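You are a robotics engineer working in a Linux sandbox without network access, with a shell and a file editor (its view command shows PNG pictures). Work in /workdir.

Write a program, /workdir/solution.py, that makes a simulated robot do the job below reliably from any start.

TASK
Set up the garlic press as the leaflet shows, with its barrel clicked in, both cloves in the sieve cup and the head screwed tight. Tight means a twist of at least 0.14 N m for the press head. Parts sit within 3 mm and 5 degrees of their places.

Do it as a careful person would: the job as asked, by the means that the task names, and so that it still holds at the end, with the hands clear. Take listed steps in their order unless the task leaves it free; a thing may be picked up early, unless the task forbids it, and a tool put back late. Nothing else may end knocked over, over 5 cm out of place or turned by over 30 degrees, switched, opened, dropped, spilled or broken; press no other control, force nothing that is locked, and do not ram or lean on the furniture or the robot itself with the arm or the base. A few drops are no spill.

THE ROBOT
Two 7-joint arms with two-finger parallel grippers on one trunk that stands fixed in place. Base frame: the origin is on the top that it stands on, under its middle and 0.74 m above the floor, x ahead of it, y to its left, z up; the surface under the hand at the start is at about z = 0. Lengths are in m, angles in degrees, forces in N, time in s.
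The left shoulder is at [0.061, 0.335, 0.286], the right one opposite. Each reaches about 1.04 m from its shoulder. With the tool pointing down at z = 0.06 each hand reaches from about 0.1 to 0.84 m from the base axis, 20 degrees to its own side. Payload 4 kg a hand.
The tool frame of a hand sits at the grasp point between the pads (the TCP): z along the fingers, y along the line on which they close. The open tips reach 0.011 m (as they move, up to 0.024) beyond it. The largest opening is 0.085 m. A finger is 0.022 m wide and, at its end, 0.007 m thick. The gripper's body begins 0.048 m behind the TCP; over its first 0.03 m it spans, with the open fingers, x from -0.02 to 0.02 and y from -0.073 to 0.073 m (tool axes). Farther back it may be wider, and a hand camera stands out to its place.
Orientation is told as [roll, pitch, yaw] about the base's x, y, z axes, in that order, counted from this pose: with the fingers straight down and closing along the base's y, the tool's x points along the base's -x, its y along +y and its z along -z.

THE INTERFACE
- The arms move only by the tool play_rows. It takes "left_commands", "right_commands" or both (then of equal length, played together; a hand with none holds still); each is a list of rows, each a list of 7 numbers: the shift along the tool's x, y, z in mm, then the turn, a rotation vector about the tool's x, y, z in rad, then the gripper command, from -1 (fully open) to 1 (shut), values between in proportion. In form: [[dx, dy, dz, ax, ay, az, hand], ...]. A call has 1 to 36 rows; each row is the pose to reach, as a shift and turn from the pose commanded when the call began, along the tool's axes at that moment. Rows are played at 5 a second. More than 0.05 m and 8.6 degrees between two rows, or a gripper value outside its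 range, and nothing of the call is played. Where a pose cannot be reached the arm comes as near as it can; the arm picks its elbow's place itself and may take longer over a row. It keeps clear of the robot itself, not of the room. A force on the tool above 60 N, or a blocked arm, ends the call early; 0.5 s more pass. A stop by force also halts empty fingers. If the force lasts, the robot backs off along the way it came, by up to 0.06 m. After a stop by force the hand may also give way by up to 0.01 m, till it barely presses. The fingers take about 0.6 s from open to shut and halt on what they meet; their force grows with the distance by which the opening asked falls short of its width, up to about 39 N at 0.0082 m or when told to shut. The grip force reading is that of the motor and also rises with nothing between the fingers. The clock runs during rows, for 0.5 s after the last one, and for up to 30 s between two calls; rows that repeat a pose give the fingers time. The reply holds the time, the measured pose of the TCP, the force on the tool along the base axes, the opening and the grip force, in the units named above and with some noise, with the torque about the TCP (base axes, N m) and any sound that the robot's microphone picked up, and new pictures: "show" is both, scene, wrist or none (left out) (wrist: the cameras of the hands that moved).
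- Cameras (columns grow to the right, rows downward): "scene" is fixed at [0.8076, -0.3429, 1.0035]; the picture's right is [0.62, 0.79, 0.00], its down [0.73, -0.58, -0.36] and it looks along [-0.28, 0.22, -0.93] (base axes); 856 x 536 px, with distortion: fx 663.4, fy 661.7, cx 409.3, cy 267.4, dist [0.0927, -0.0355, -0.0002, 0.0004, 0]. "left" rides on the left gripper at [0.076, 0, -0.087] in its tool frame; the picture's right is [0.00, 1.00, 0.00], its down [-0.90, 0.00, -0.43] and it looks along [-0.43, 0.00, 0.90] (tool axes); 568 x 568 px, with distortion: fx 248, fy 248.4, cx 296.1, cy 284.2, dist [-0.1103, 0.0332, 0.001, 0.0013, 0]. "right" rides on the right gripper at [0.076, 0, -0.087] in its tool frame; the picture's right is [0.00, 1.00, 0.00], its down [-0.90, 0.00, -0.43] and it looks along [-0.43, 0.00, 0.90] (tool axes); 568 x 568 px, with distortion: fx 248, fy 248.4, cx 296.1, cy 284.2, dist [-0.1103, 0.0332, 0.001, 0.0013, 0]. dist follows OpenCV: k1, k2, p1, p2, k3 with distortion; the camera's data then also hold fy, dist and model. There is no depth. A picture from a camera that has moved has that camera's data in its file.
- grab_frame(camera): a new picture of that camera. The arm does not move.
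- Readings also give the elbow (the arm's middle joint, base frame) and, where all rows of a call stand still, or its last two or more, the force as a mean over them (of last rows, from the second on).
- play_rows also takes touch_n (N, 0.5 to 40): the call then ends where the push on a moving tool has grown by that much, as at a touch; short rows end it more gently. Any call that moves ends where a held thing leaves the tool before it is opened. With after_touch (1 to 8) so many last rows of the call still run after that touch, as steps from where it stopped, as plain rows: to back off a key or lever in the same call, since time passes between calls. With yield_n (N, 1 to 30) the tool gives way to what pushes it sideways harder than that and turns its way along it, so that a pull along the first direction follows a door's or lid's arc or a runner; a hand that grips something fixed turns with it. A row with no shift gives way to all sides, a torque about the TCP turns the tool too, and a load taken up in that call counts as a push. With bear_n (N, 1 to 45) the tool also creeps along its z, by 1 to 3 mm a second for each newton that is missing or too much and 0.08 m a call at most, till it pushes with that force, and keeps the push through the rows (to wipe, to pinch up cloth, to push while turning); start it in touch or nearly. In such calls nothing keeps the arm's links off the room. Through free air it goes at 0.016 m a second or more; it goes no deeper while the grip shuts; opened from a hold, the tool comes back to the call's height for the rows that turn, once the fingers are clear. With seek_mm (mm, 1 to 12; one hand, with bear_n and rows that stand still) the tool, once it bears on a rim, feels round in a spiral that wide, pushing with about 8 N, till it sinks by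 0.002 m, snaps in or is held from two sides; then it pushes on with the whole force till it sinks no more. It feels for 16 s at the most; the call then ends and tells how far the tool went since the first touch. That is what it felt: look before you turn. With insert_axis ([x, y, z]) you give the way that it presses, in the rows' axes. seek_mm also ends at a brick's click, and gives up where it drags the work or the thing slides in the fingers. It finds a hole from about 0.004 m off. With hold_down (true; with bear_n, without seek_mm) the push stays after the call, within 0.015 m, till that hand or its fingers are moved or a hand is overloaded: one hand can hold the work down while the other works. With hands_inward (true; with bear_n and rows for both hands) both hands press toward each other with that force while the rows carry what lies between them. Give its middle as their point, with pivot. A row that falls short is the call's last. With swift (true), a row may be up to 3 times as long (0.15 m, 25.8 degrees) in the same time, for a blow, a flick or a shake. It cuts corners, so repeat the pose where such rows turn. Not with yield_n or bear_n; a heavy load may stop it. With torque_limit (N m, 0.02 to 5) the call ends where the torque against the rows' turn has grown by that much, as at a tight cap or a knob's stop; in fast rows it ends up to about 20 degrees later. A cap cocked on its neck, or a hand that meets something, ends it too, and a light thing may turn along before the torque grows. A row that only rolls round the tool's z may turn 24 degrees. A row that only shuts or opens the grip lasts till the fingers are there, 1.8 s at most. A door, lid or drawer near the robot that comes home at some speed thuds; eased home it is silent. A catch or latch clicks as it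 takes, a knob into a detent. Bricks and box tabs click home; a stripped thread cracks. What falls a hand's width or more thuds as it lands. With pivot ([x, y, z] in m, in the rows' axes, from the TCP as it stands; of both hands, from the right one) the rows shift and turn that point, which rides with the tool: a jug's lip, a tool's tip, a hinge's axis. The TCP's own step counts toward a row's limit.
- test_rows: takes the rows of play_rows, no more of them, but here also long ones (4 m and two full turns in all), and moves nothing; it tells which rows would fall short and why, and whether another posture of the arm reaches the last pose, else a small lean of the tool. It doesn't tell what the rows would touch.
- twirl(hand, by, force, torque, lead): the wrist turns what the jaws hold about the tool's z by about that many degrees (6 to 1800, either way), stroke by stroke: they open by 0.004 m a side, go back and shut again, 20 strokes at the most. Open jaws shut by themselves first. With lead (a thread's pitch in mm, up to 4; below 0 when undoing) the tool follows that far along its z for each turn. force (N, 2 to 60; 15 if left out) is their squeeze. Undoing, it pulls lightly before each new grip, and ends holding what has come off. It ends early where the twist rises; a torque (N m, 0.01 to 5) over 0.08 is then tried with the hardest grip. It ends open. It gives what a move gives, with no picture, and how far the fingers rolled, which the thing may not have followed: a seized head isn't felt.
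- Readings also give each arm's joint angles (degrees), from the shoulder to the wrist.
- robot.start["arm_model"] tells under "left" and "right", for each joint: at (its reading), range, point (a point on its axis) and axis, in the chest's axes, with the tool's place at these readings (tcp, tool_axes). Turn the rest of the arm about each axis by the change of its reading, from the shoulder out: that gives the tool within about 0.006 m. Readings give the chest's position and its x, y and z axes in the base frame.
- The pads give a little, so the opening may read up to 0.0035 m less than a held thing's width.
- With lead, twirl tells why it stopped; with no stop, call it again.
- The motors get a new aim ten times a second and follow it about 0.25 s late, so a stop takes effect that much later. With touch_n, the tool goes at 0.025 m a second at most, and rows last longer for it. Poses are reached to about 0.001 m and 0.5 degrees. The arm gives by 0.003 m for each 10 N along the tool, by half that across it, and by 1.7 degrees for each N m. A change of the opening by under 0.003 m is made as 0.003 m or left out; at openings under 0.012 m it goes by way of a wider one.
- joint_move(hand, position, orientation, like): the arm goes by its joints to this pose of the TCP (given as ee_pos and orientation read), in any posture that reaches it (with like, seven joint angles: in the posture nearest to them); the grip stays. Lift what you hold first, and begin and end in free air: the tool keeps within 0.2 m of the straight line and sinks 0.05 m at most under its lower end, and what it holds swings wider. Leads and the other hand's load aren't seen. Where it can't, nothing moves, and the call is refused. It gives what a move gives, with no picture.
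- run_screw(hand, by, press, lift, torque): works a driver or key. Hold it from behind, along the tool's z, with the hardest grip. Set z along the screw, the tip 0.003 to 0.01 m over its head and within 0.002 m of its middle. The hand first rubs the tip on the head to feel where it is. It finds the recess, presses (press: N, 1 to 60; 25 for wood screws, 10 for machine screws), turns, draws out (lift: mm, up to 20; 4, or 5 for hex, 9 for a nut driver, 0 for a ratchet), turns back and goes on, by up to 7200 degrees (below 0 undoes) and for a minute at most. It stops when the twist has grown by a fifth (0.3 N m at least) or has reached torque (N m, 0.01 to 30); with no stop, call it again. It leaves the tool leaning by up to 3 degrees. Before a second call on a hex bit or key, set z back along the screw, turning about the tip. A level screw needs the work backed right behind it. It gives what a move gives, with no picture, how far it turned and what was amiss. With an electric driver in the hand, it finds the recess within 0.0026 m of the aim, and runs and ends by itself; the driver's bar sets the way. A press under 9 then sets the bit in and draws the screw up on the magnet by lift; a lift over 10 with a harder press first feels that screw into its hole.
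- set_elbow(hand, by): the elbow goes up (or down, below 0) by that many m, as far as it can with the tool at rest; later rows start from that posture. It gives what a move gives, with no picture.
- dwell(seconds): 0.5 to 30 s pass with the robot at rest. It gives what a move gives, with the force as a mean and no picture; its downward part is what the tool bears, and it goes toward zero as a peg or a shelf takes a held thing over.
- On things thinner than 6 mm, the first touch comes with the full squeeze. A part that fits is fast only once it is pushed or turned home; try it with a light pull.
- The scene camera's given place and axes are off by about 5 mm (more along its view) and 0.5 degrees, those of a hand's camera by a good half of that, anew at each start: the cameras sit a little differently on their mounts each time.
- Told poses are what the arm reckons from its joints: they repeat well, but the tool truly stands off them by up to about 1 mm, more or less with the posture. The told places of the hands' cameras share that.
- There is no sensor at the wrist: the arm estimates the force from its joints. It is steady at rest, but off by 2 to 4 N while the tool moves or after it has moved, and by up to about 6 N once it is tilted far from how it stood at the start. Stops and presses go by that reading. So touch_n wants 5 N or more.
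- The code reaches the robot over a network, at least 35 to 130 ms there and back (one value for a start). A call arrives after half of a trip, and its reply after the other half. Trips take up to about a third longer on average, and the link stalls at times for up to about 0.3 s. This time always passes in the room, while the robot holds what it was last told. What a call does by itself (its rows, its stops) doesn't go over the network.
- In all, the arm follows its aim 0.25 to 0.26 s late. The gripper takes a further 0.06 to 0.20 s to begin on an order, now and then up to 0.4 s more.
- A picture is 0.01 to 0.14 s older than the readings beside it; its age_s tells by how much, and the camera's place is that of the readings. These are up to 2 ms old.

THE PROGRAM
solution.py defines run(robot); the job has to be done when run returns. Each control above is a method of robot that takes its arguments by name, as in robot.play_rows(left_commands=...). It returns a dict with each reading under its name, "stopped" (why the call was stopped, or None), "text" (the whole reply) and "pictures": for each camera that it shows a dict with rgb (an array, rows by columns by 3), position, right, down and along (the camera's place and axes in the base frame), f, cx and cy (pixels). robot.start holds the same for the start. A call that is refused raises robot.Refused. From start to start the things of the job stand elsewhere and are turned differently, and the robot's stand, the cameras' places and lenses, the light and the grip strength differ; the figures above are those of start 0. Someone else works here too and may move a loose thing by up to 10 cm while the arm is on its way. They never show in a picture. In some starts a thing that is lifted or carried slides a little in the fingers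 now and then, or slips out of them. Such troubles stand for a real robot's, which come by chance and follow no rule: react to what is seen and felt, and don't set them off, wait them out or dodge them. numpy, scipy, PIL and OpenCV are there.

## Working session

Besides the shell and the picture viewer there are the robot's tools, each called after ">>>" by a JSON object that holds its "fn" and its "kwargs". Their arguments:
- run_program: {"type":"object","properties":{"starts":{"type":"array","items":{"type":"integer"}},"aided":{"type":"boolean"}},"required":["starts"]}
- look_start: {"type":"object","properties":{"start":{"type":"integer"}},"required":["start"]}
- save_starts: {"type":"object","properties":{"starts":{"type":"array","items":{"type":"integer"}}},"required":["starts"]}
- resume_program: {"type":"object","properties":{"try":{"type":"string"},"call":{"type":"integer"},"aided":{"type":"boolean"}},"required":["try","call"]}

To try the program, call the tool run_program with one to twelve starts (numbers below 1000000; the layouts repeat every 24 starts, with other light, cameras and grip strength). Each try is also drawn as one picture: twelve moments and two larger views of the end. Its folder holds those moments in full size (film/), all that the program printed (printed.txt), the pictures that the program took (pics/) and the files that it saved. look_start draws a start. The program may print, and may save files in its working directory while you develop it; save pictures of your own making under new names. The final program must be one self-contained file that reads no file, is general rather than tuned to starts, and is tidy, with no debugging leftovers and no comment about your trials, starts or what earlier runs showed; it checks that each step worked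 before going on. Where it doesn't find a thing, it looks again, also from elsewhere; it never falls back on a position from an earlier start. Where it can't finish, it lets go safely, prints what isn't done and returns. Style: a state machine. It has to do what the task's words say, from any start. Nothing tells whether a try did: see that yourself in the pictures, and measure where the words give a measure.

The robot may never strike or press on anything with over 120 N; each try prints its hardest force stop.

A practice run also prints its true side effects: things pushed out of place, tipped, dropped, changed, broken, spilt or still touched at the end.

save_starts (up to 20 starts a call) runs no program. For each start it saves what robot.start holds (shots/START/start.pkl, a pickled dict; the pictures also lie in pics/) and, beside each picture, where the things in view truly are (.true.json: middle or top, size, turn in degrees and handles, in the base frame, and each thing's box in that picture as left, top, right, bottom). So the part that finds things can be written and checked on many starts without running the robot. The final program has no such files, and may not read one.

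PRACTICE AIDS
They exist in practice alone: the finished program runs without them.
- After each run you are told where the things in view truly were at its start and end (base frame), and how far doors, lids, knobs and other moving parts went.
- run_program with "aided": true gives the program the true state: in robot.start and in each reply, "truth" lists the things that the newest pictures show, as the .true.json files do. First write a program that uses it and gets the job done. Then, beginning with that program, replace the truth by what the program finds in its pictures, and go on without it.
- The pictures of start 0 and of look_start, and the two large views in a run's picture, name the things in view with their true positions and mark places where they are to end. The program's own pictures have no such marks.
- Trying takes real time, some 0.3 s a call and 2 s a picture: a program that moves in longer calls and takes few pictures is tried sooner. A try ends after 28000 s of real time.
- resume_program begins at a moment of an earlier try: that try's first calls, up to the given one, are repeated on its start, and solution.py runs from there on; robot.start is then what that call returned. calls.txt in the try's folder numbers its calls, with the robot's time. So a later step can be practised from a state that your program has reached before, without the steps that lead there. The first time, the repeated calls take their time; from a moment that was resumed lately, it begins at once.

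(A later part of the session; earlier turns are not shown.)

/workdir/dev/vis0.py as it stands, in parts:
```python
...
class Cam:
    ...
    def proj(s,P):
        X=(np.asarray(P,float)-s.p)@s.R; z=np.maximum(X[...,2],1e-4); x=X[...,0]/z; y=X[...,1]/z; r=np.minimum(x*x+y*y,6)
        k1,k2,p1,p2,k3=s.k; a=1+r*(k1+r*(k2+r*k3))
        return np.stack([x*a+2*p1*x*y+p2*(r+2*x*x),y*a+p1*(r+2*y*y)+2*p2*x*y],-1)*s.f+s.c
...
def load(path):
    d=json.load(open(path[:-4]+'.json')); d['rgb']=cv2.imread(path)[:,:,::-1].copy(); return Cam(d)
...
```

View /workdir/tmp/a.jpg

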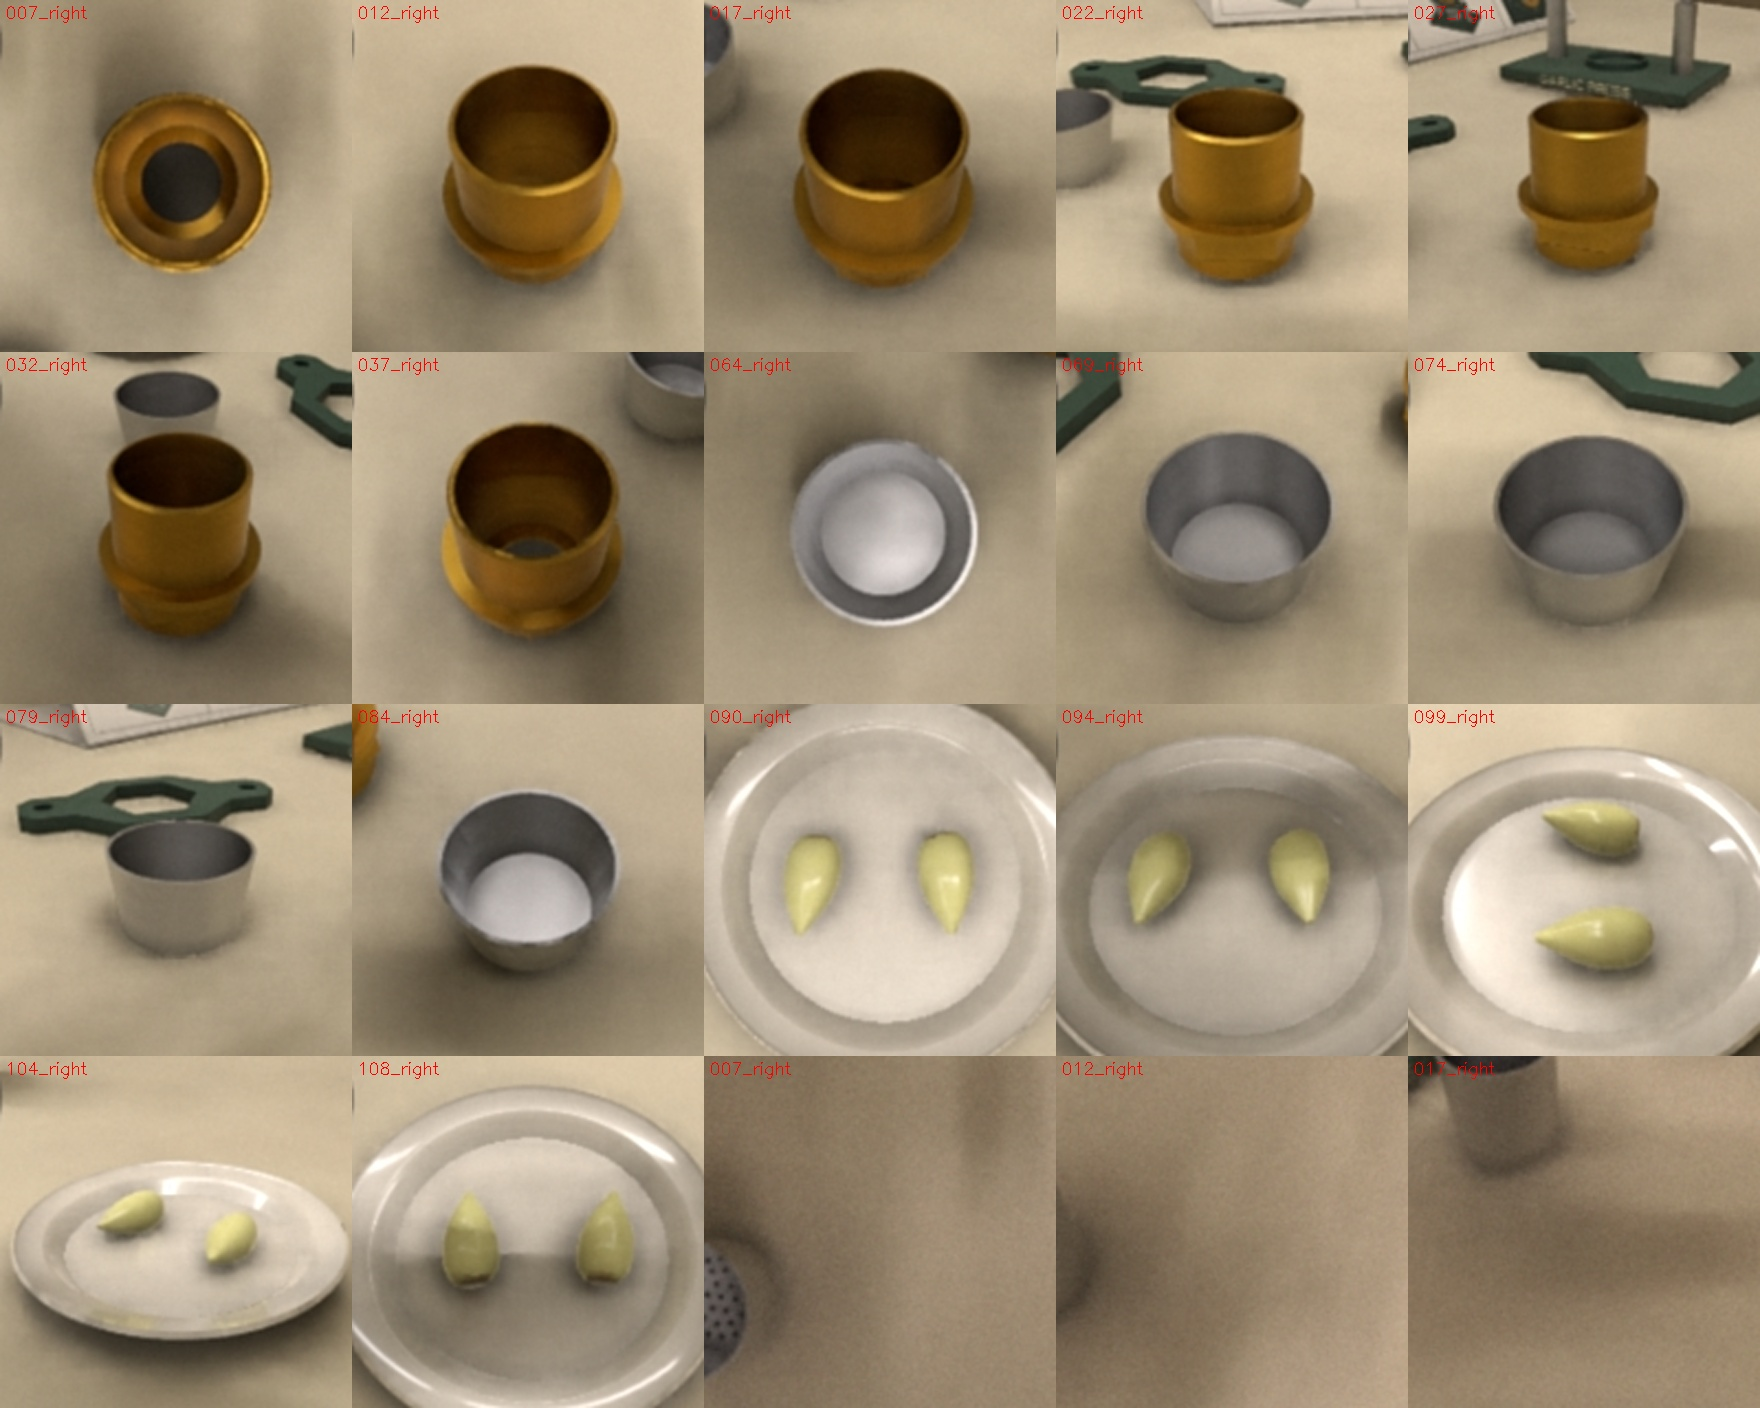

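View /workdir/tmp/b.jpg

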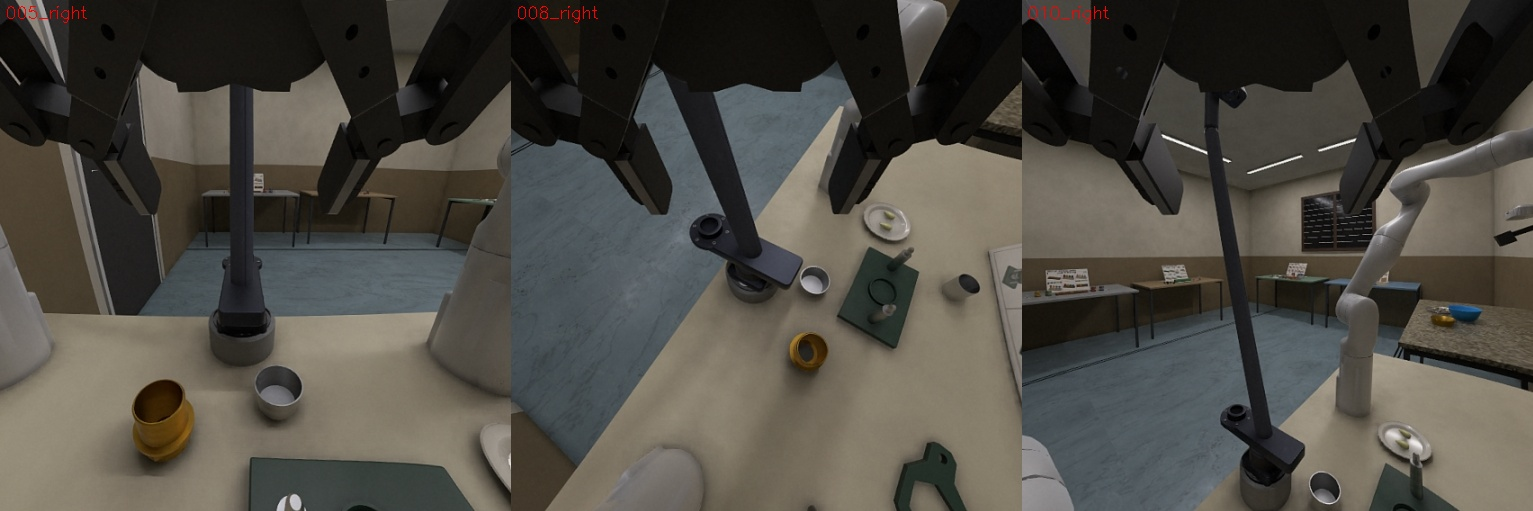

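```bash
cd /workdir; mkdir -p src
cat > src/a_geometry.py <<'E'
import math

import cv2
import numpy as np
from scipy.spatial.transform import Rotation

# ----------------------------------------------------------------------------
# Poses (4 x 4 matrices, metres) and solids
# ----------------------------------------------------------------------------

UP = np.array([0.0, 0.0, 1.0])
TOOL_DOWN = np.diag([-1.0, 1.0, -1.0])


def unit(v):
    v = np.asarray(v, float)
    return v / np.maximum(np.linalg.norm(v, axis=-1, keepdims=True), 1e-12)


def wrap(degrees, period=360.0):
    return (degrees + period / 2) % period - period / 2


def pose(R=None, t=(0.0, 0.0, 0.0)):
    T = np.eye(4)
    if R is not None:
        T[:3, :3] = R
    T[:3, 3] = t
    return T


def shift(x=0.0, y=0.0, z=0.0):
    return pose(t=(x, y, z))


def turn(axis, degrees):
    """Pose(s) turned about axis 0, 1 or 2."""
    a = np.radians(np.asarray(degrees, float))
    T = np.tile(np.eye(4), a.shape + (1, 1))
    i, j = (axis + 1) % 3, (axis + 2) % 3
    T[..., i, i] = T[..., j, j] = np.cos(a)
    T[..., j, i] = np.sin(a)
    T[..., i, j] = -np.sin(a)
    return T


def twist(six):
    """Pose from a shift and a rotation vector."""
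    return pose(Rotation.from_rotvec(six[3:]).as_matrix(), six[:3])


def untwist(T):
    return np.r_[T[:3, 3], Rotation.from_matrix(T[:3, :3]).as_rotvec()]


def inv(T):
    return np.linalg.inv(T)


def apply(T, points):
    """Points (n, 3) under one pose or under each of a stack of poses."""
    return points @ np.swapaxes(T[..., :3, :3], -1, -2) + T[..., None, :3, 3]


def gap(A, B):
    """Distance (m) and angle (degrees) between two poses."""
    six = untwist(inv(A) @ B)
    return np.linalg.norm(six[:3]), math.degrees(np.linalg.norm(six[3:]))


def heading(v):
    return math.degrees(math.atan2(v[1], v[0]))


def lean(T):
    """Angle (degrees) between a pose's z and the vertical."""
    return math.degrees(math.acos(np.clip(T[2, 2], -1.0, 1.0)))


def ring(radius, count, start=0.0):
    a = np.radians(start + np.arange(count) * 360.0 / count)
    return radius * np.c_[np.cos(a), np.sin(a)]


class PlaneField:
    """Signed distance to a plane figure, looked up in a raster."""

    def __init__(self, loops):
        corners = np.vstack(loops)
        size = np.ptp(corners, axis=0)
        self.cell = max(0.0002, size.max() / 600)
        self.low = corners.min(0) - 0.03
        self.count = np.ceil((size + 0.06) / self.cell).astype(int)
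        inside = np.zeros(self.count[::-1], np.uint8)
        cv2.fillPoly(inside, [np.round((loop - self.low) / self.cell * 16).astype(np.int32)
                              for loop in loops], 1, shift=4)
        self.field = self.cell * (cv2.distanceTransform(1 - inside, cv2.DIST_L2, 0)
                                  - cv2.distanceTransform(inside, cv2.DIST_L2, 0) + inside)

    def __call__(self, a, b):
        a, b = (a - self.low[0]) / self.cell + 0.5, (b - self.low[1]) / self.cell + 0.5
        i, j = np.clip(a, 0, self.count[0] - 1), np.clip(b, 0, self.count[1] - 1)
        return self.field[j.astype(int), i.astype(int)] + self.cell * np.hypot(a - i, b - j)


def along_line(a, b, spacing):
    count = max(1, int(np.linalg.norm(b - a) / spacing))
    return a + np.outer((np.arange(count) + 0.5) / count, b - a), np.tile(unit(b - a), (count, 1))


class Turned:
    """A solid of revolution about z. The profile runs anticlockwise as (r, z) in mm;
    `rims` numbers the corners whose circles show as edges in a picture."""

    def __init__(self, profile, rims=(), at=None, tint=None):
        self.profile = np.array(profile, float) / 1000
        self.rims, self.at, self.tint = rims, np.eye(4) if at is None else at, tint
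        self.field = None

    def distance(self, p):
        if self.field is None:
            whole = np.vstack([self.profile, self.profile[::-1] * [-1, 1]])
            self.field = PlaneField([whole if self.profile[0, 0] == 0 else self.profile])
        return self.field(np.hypot(p[..., 0], p[..., 1]), p[..., 2])

    def corners(self):
        return np.vstack([np.c_[ring(r, 16), np.full(16, z)] for r, z in self.profile if r > 0])

    def edges(self, eye, spacing):
        """Points and directions of the rims and of the outline seen from `eye`."""
        lines = []
        for r, z in self.profile[list(self.rims)]:
            around = ring(1.0, max(8, int(2 * math.pi * r / spacing)))
            zero = np.zeros(len(around))
            lines.append((np.c_[r * around, zero + z], np.c_[-around[:, 1], around[:, 0], zero]))
        reach, bearing = max(math.hypot(eye[0], eye[1]), 1e-6), math.atan2(eye[1], eye[0])
        for (r0, z0), (r1, z1) in zip(self.profile, self.profile[1:]):
            if z1 - z0 > 0.0009:
                cosine = (r0 + (r1 - r0) * (eye[2] - z0) / (z1 - z0)) / reach
                for side in (-1, 1) if abs(cosine) < 0.97 else ():
                    a = bearing + side * math.acos(cosine)
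                    out = np.array([math.cos(a), math.sin(a), 0.0])
                    lines.append(along_line(r0 * out + z0 * UP, r1 * out + z1 * UP, spacing))
        return lines


class Slab:
    """A plane figure (outline first, then holes; mm) drawn out from z0 to z1."""

    def __init__(self, loops, z0, z1, at=None, tint=None, shows=True):
        self.loops = [np.array(loop, float) / 1000 for loop in loops]
        self.z0, self.z1, self.shows = z0 / 1000, z1 / 1000, shows
        self.at, self.tint = np.eye(4) if at is None else at, tint
        self.field = None

    def distance(self, p):
        if self.field is None:
            self.field = PlaneField(self.loops)
        flat = self.field(p[..., 0], p[..., 1])
        tall = np.maximum(self.z0 - p[..., 2], p[..., 2] - self.z1)
        return np.hypot(np.maximum(flat, 0), np.maximum(tall, 0)) + np.minimum(np.maximum(flat, tall), 0)

    def corners(self):
        loop = self.loops[0]
        rim = np.vstack([loop, (loop + np.roll(loop, 1, 0)) / 2])
        return np.vstack([np.c_[rim, np.full(len(rim), z)] for z in (self.z0, self.z1)])

    def edges(self, eye, spacing):
        """Points and directions of the edges between a face seen from `eye` and a hidden one."""
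        lines = []
        for number, loop in enumerate(self.loops if self.shows else ()):
            step = np.roll(loop, -1, 0) - loop
            outward = np.c_[step[:, 1], -step[:, 0]] * (-1 if number else 1)
            seen = np.sum(outward * (eye[:2] - loop), 1) > 0
            for i, (a, d) in enumerate(zip(loop, step)):
                for z, face_seen in ((self.z0, eye[2] < self.z0), (self.z1, eye[2] > self.z1)):
                    if seen[i] != face_seen:
                        lines.append(along_line(np.r_[a, z], np.r_[a + d, z], spacing))
                if seen[i] != seen[i - 1]:
                    lines.append(along_line(np.r_[a, self.z0], np.r_[a, self.z1], spacing))
        return lines


class Shape:
    """A rigid thing made of solids."""

    def __init__(self, *solids):
        self.solids = solids
        self.points = np.vstack([apply(s.at, s.corners()) for s in solids])
        self.middle = (self.points.min(0) + self.points.max(0)) / 2
        self.radius = np.linalg.norm(self.points - self.middle, axis=1).max()

    def distance(self, p):
        return np.min([s.distance((p - s.at[:3, 3]) @ s.at[:3, :3]) for s in self.solids], axis=0)

    def edges(self, eye, spacing):
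        lines = [(apply(s.at, p), d @ s.at[:3, :3].T) for s in self.solids
                 for p, d in s.edges((eye - s.at[:3, 3]) @ s.at[:3, :3], spacing)]
        return np.vstack([p for p, _ in lines]), np.vstack([d for _, d in lines])

    def hides(self, points, eye):
        """Which points lie behind this shape as seen from `eye` (all in its own frame)."""
        way = unit(eye - points)
        nearest = np.sum((self.middle - points) * way, 1)
        miss = np.linalg.norm(points + nearest[:, None] * way - self.middle, axis=1)
        near = np.flatnonzero((miss < self.radius) & (nearest > -self.radius))
        run = np.maximum(nearest[near] - self.radius, 0.0008)
        end = np.minimum(nearest[near] + self.radius, np.linalg.norm(eye - points[near], axis=1))
        hidden = np.zeros(len(points), bool)
        while len(near):
            d = self.distance(points[near] + run[:, None] * way[near])
            hidden[near[d < -0.0002]] = True
            run = run + np.maximum(d, 0.0006 + 0.01 * run)
            going = (d >= -0.0002) & (run < end)
            near, run, end = near[going], run[going], end[going]
        return hidden


def box(x0, x1, y0, y1, z0, z1, **more):
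    return Slab([[(x0, y0), (x1, y0), (x1, y1), (x0, y1)]], z0, z1, **more)


def rod(radius, z0, z1, **more):
    return Turned([(0, z0), (radius, z0), (radius, z1), (0, z1)], **more)
E
cat > dev/geo.py <<'E'
# shape measuring tool
import sys,json,glob
exec(open('/workdir/src/a_geometry.py').read())
from scipy.optimize import least_squares
from scipy.ndimage import map_coordinates
exec(open('/workdir/dev/vis0.py').read())
np.set_printoptions(precision=2,suppress=True,linewidth=160)
def feat(rgb):
    l=np.log(cv2.GaussianBlur(rgb.astype(np.float32),(0,0),0.6)+15)
    return np.dstack([l.mean(2),2*(l[...,0]-l[...,1]),2*((l[...,0]+l[...,1])/2-l[...,2])])
def adj(c,e):
    import copy
    d=copy.copy(c); d.p=c.p+c.R@e[:3]/1000; d.R=c.R@Rotation.from_rotvec(np.radians(e[3:6])).as_matrix(); return d
def pts(shape,T,c,sp):
    eye=apply(inv(T),c.p[None])[0]; return shape.edges(eye,sp)+(eye,)
def measure(shape,T,c,sp,L):
    P,D,eye=pts(shape,T,c,sp); vis=~shape.hides(P,eye)
    W=apply(T,P); u=c.proj(W); t=unit(c.proj(apply(T,P+D*1e-4))-u); n=np.c_[-t[:,1],t[:,0]]
    s=np.arange(-L-1,L+1.01,0.25); q=u[:,None]+s[None,:,None]*n[:,None]
    prof=cv2.remap(c.F,q[...,0].astype(np.float32),q[...,1].astype(np.float32),cv2.INTER_LINEAR)
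    g=np.linalg.norm(prof[:,4:]-prof[:,:-4],axis=2); s=s[2:-2]
    pk=np.zeros_like(g); pk[:,1:-1]=g[:,1:-1]*((g[:,1:-1]>=g[:,:-2])&(g[:,1:-1]>g[:,2:]))
    k=np.argmax(pk*np.exp(-0.5*(s/(0.6*L))**2),1); st=pk[np.arange(len(k)),k]
    dark=(c.rgb[np.clip(q[...,1].astype(int),0,567),np.clip(q[...,0].astype(int),0,567)].max(2)<0)
    finger=(u[:,1]>318)&(np.abs(u[:,0]-296)>75)|(u[:,1]>435)
    ok=vis&(st>0.035)&~finger
    return dict(idx=np.flatnonzero(ok),n=n[ok],m=(u+s[k][:,None]*n)[ok],w=np.sqrt(np.minimum(st[ok],0.2)/0.2),N=len(P),vis=vis)
def fit(items,e0,fix_e=False,Ls=(8,5,3,2,2),sp=0.002):
    """items: list of dict(make,par(dict),free(list),pose(fn of 6 vec),x(array),cams)"""
    e=np.array(e0,float)
    for L in Ls:
        x0=np.concatenate([e]+[np.r_[it['x'],[it['par'][k] for k in it['free']]] for it in items])
        def unpack(x):
            o=6; out=[]
            for it in items:
                n=len(it['x']); p=dict(it['par']); p.update(zip(it['free'],x[o+n:o+n+len(it['free'])])); out.append((x[o:o+n],p)); o+=n+len(it['free'])
            return x[:6],out
        M=[[measure(it['make'](it['par']),it['pose'](it['x']),adj(c,e),sp,L) for c in it['cams']] for it in items]
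        def res(x):
            ee,o=unpack(x); r=[]
            for it,(xx,p),ms in zip(items,o,M):
                sh=it['make'](p); T=it['pose'](xx)
                for c,m in zip(it['cams'],ms):
                    c=adj(c,ee); P=pts(sh,T,c,sp)[0]
                    r.append(np.sum((c.proj(apply(T,P[m['idx']]))-m['m'])*m['n'],1)*m['w'] if len(P)==m['N'] else None)
            return r
        r0=res(x0); J=[]
        for i in range(len(x0)):
            d=np.zeros(len(x0)); d[i]=1e-4; r=res(x0+d)
            J.append(np.concatenate([(a-b)/1e-4 if a is not None else 0*b for a,b in zip(r,r0)]))
        J=np.array(J).T; r0=np.concatenate(r0); dx=np.zeros(len(x0)); reg=np.full(len(x0),0.3); reg[:6]=1e6 if fix_e else 0.3
        for _ in range(10):
            w=1/(1+((r0+J@dx)/(0.25*L))**2); dx=-np.linalg.solve(J.T@(J*w[:,None])+np.diag(reg),J.T@(w*r0))
        e,o=unpack(x0+dx)
        for it,(xx,p) in zip(items,o): it['x']=xx; it['par']=p
    print('rms',np.median(np.abs(r0+J@dx)).round(3),'cam',e)
    for it in items: print(it['x'],{k:round(float(v),2) for k,v in it['par'].items()})
    return e
def show(items,e,out,scale=4,half=70,cols=4,maxn=8):
    ims=[]
    for it in items:
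        sh=it['make'](it['par']); T=it['pose'](it['x'])
        for c in it['cams'][:it.get('show',maxn)]:
            c=adj(c,e); P,D,eye=pts(sh,T,c,0.002); P=P[~sh.hides(P,eye)]; u=c.proj(apply(T,P))
            h=it.get('half',half); sc=scale*half/h
            m=(u.min(0)+u.max(0))/2; A=np.array([[-sc,0,sc*(m[0]+h)],[0,-sc,sc*(m[1]+h)]])
            im=cv2.warpAffine((255*(c.rgb[:,:,::-1]/255.)**0.75).astype(np.uint8),A,(2*scale*half,)*2,flags=cv2.INTER_CUBIC)
            for p in u@A[:,:2].T+A[:,2]: cv2.circle(im,(int(p[0]*16),int(p[1]*16)),14,(255,0,255),-1,cv2.LINE_AA,4)
            ims.append(im)
    while len(ims)%cols: ims.append(0*ims[0])
    cv2.imwrite(out,np.vstack([np.hstack(ims[i:i+cols]) for i in range(0,len(ims),cols)]))
def cams(run,nums):
    out=[]
    for n in nums:
        c=load(f'/workdir/runs/{run}/pics/{n:03d}_right.png'); c.F=feat(c.rgb); out.append(c)
    return out
def flat(x): return shift(x[0]/1000,x[1]/1000,0)@turn(2,x[2])
def mk_yoke(p):
    q=[(p['xe'],p['ye']),(p['xc'],p['yc']),(p['xn'],p['yc']),(p['xs'],p['ys'])]
    half=q+[(-x,y) for x,y in q[::-1]]; loop=half+[(-x,-y) for x,y in half]
    return Shape(Slab([loop,ring(p['hex']/math.cos(math.pi/6),6),ring(p['rh'],12)+[p['xh'],0],ring(p['rh'],12)-[p['xh'],0]],0,p['h']))
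def mk_catch(p): return Shape(Turned([(0,0),(p['r0'],0),(p['r1'],p['h']),(p['ri'],p['h']),(p['rb'],p['hb']),(0,p['hb'])],rims=(1,3,4)))
def mk_barrel(p): return Shape(Turned([(p['rb'],0),(p['rf'],0),(p['rf'],p['z1']),(p['rf'],p['z2']),(p['R'],p['z2']),(p['R'],p['z3']),(p['r'],p['z3']),(p['r'],p['h']),(p['ri'],p['h']),(p['ri'],p['zs']),(p['rb'],p['zs'])],rims=(0,1,4,5,7,8)),Slab([ring(p['hex']/math.cos(math.pi/6),6)],p['z1'],p['z2']))
def mk_stand(p):
    post=lambda s:Turned([(0,p['h']),(p['rp'],p['h']),(p['rp'],p['zs']),(p['rq'],p['zs']),(p['rq'],p['zq']),(p['rt'],p['zt']),(0,p['zt'])],rims=(1,2,5),at=shift(s*p['xp']/1000))
    return Shape(box(-p['a'],p['a'],-p['b'],p['b'],0,p['h']),post(1),post(-1),Turned([(p['ri'],p['h']),(p['ro'],p['h']),(p['ro'],p['zr']),(p['ri'],p['zr'])],rims=(2,3)))
def mk_head(p):
    return Shape(Turned([(0,2),(p['rp'],2),(p['rp'],8),(p['ri'],8),(p['ri'],0),(p['R'],0),(p['R'],p['h']),(p['rb'],p['h']),(p['rb'],p['zb']),(p['rs'],p['zb']),(p['rs'],p['zt']),(0,p['zt'])],rims=(5,6,8)),rod(p['rt'],-p['lt'],p['lt'],rims=(1,2),at=shift(0,0,p['zt']/1000)@turn(1,90)))
E
cat > tmp/t.py <<'E'
exec(open('/workdir/dev/geo.py').read())
r='006_start14'
Y=dict(make=mk_yoke,par=dict(xe=74,ye=8,xc=67,yc=15,xn=45,xs=16,ys=36,hex=23.5,rh=5,xh=58,h=10),pose=flat,x=np.array([456,-83,167.]),cams=cams(r,[43,48,53,58]),half=115); Y['free']=[k for k in Y['par'] if k!='h']
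C=dict(make=mk_catch,par=dict(r0=22,r1=27,h=32,ri=26,rb=21,hb=1.5),free=['r0','r1','ri','rb'],pose=flat,x=np.array([411,-194,0.]),cams=cams(r,[64,69,74,79,84]),show=4,half=55)
B=dict(make=mk_barrel,par=dict(rb=15,rf=22,z1=8,z2=18,R=29,z3=22,r=24,h=58,ri=21.5,zs=8,hex=23),pose=flat,x=np.array([496,-257,-1.]),cams=cams(r,[22,27,32,7,12,17,37]),show=4,half=55); B['free']=[k for k in B['par'] if k not in('h','zs')]
e=fit([Y,C,B],np.zeros(6),Ls=(10,7,5,3,3,2,2)); show([Y,C,B],e,'/workdir/tmp/a.jpg',scale=3)
E
python3 tmp/t.py
```

```text
rms 0.282 cam [ 0.74  3.51 -1.41 -0.02  0.3  -0.25]
[455.44 -82.2  166.75] {'xe': 72.97, 'ye': 7.56, 'xc': 65.22, 'yc': 15.49, 'xn': 43.59, 'xs': 21.46, 'ys': 35.26, 'hex': 24.76, 'rh': 5.46, 'xh': 59.58, 'h': 10.0}
[ 410.5  -193.24    0.  ] {'r0': 21.77, 'r1': 24.99, 'h': 32.0, 'ri': 25.2, 'rb': 21.99, 'hb': 1.5}
[ 495.45 -256.73   -0.47] {'rb': 15.0, 'rf': 21.32, 'z1': 1.04, 'z2': 26.29, 'R': 28.26, 'z3': 26.28, 'r': 20.98, 'h': 58.0, 'ri': 20.96, 'zs': 8.0, 'hex': 18.66}
```

View /workdir/tmp/a.jpg

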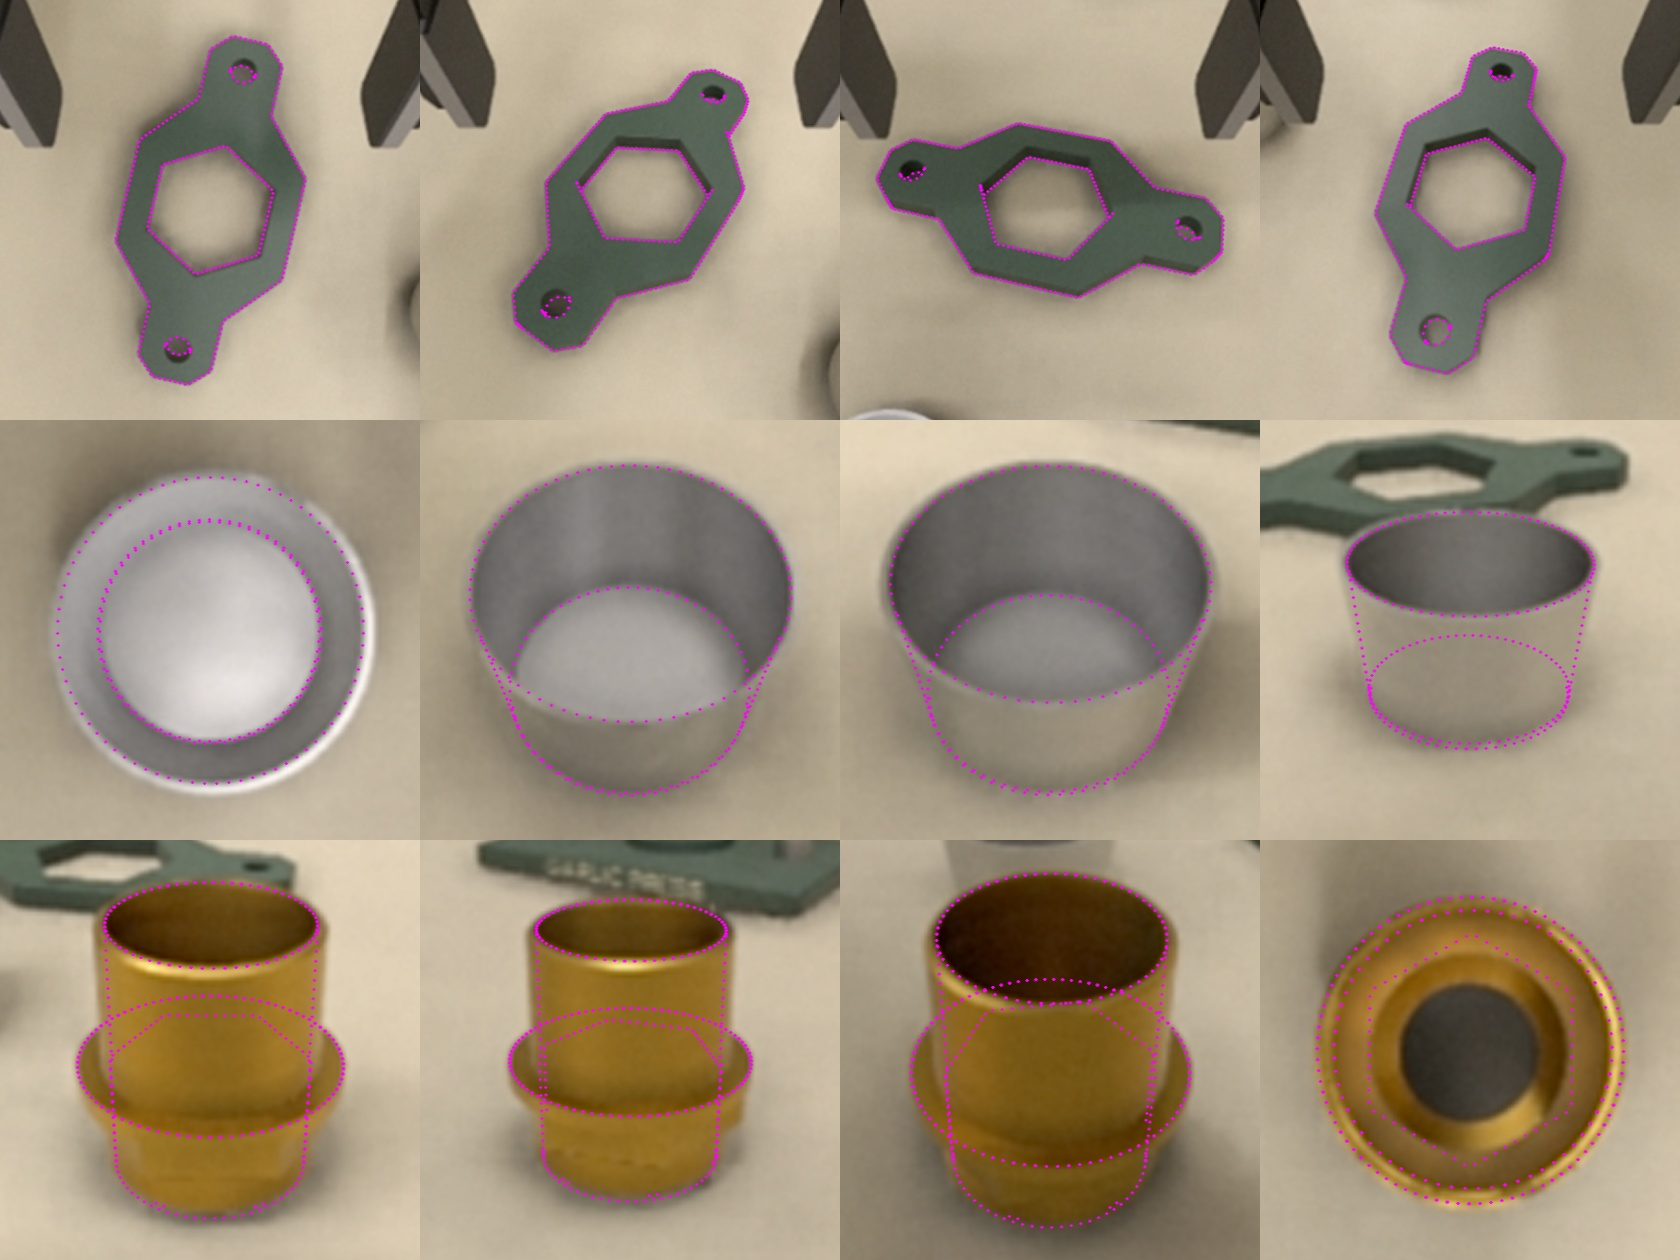

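```bash
cd /workdir; python3 - <<'E'
s=open('dev/geo.py').read()
s=s.replace("""l=np.log(cv2.GaussianBlur(rgb.astype(np.float32),(0,0),0.6)+15)""","""l=cv2.GaussianBlur(rgb.astype(np.float32),(0,0),0.6)/110""")
open('dev/geo.py','w').write(s)
E
cat > tmp/t.py <<'E'
exec(open('/workdir/dev/geo.py').read())
r='006_start14'
Y=dict(make=mk_yoke,par=dict(xe=74,ye=8,xc=66,yc=16,xn=44,xs=22,ys=36,hex=24,rh=5,xh=60,h=10),pose=flat,x=np.array([456,-83,167.]),cams=cams(r,[43,48,53,58]),half=115); Y['free']=[k for k in Y['par'] if k!='h']
C=dict(make=mk_catch,par=dict(r0=23,r1=27,h=32,ri=25.3,rb=22,hb=1.5),free=['r0','ri','rb'],pose=flat,x=np.array([411,-194,0.]),cams=cams(r,[64,69,74,79,84]),show=4,half=55)
B=dict(make=mk_barrel,par=dict(rb=16,rf=22,z1=10,z2=23,R=29,z3=26,r=23,h=58,ri=21,zs=8,hex=23.3),pose=flat,x=np.array([496,-257,-1.]),cams=cams(r,[22,27,32,7,12,17,37]),show=4,half=48); B['free']=['R','z3','rf']
e=fit([Y,C,B],[0.74,3.51,-1.41,-0.02,0.3,-0.25],Ls=(3,3,2,2)); show([B],e,'/workdir/tmp/a.jpg',scale=3)
ims=[]
for n in (22,27,32,37):
    im=cv2.imread(f'/workdir/runs/{r}/pics/{n:03d}_right.png')[236:332,252:348][::-1,::-1]
    im=cv2.resize(im,(420,420),interpolation=cv2.INTER_CUBIC).astype(np.float32); im=im+2*(im-cv2.GaussianBlur(im,(0,0),12))
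    ims.append(np.clip(im*1.3,0,255).astype(np.uint8))
cv2.imwrite('/workdir/tmp/a.jpg',np.vstack([cv2.imread('/workdir/tmp/a.jpg'),np.hstack(ims)]))
r='006_start23'
S=dict(make=mk_stand,par=dict(a=85,b=55,h=12,rp=9,zs=70,rq=4,zq=84,rt=2.5,zt=88,xp=60,ri=24,ro=27,zr=16),pose=flat,x=np.array([457,-178,-123.]),cams=cams(r,[38,43,48,53,58,63,68]),half=125,show=4); S['free']=[]
V=dict(make=mk_catch,par=dict(r0=20,r1=20,h=44,ri=18.7,rb=18.7,hb=1.5),free=[],pose=flat,x=np.array([566,-203,0.]),cams=cams(r,[7,22,31,12,17,26]),show=2,half=55)
e=fit([S,V],np.zeros(6),Ls=(10,7,5,3))
S['free']=['h','rp','zs','xp','a','b']; V['free']=['ri','r0']
e=fit([S,V],e,Ls=(5,4,3,3,2))
S['cams']=S['cams'][:2]+S['cams'][5:]
H=dict(make=mk_head,par=dict(rp=17.5,ri=24,R=27,h=18,rb=12,zb=35,rs=5,zt=64,rt=6,lt=26),free=[],pose=lambda x:shift(*x[:3]/1000)@turn(2,x[3])@turn(1,x[4])@turn(2,x[5])@shift(0,0,-0.035),x=np.array([637,-271,17,188,109,90.]),cams=cams('005_start1',[21,26,31,36,41,46,51]),half=70,show=6)
e1=fit([H],np.zeros(6),Ls=(10,7,5,3)); H['free']=['h','rb','zb','rs','zt','rt','lt']; e1=fit([H],e1,Ls=(5,4,3,3,2))
show([S,V],e,'/workdir/tmp/b.jpg',scale=4,cols=3); show([H],e1,'/workdir/tmp/c.jpg',scale=3,cols=3)
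E
python3 tmp/t.py
```

```text
rms 0.269 cam [ 0.75  4.18 -0.43  0.21  0.29 -0.12]
[455.41 -82.2  166.59] {'xe': 72.8, 'ye': 7.65, 'xc': 65.12, 'yc': 15.62, 'xn': 43.39, 'xs': 21.53, 'ys': 35.26, 'hex': 24.4, 'rh': 5.56, 'xh': 59.32, 'h': 10.0}
[ 410.47 -193.31    0.  ] {'r0': 21.42, 'r1': 27.0, 'h': 32.0, 'ri': 25.09, 'rb': 21.73, 'hb': 1.5}
[ 495.41 -256.7    -1.29] {'rb': 16.0, 'rf': 21.74, 'z1': 10.0, 'z2': 23.0, 'R': 28.48, 'z3': 26.2, 'r': 23.0, 'h': 58.0, 'ri': 21.0, 'zs': 8.0, 'hex': 23.3}
rms 0.443 cam [-1.66  0.53  0.84  0.11  0.14 -0.18]
[ 454.31 -179.77 -122.24] {'a': 85.0, 'b': 55.0, 'h': 12.0, 'rp': 9.0, 'zs': 70.0, 'rq': 4.0, 'zq': 84.0, 'rt': 2.5, 'zt': 88.0, 'xp': 60.0, 'ri': 24.0, 'ro': 27.0, 'zr': 16.0}
[ 563.37 -204.13   -0.  ] {'r0': 20.0, 'r1': 20.0, 'h': 44.0, 'ri': 18.7, 'rb': 18.7, 'hb': 1.5}
rms 0.362 cam [-1.94 -1.16 -5.91 -0.27  0.21 -0.34]
[ 454.29 -179.81 -122.02] {'a': 87.61, 'b': 56.4, 'h': 11.74, 'rp': 9.19, 'zs': 69.45, 'rq': 4.0, 'zq': 84.0, 'rt': 2.5, 'zt': 88.0, 'xp': 62.25, 'ri': 24.0, 'ro': 27.0, 'zr': 16.0}
[ 561.87 -201.12   -0.  ] {'r0': 22.36, 'r1': 20.0, 'h': 44.0, 'ri': 19.68, 'rb': 18.7, 'hb': 1.5}
rms 0.629 cam [-2.06  2.56 -5.87  0.71  0.61 -0.76]
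[ 640.83 -270.62   18.9   189.25  111.73   89.83] {'rp': 17.5, 'ri': 24.0, 'R': 27.0, 'h': 18.0, 'rb': 12.0, 'zb': 35.0, 'rs': 5.0, 'zt': 64.0, 'rt': 6.0, 'lt': 26.0}
rms 0.314 cam [-1.31  0.58 -4.65  0.07  0.43 -0.74]
[ 639.75 -270.72   18.81  189.31  112.05   89.53] {'rp': 17.5, 'ri': 24.0, 'R': 27.0, 'h': 14.39, 'rb': 12.82, 'zb': 32.52, 'rs': 4.77, 'zt': 63.17, 'rt': 6.15, 'lt': 26.59}
```

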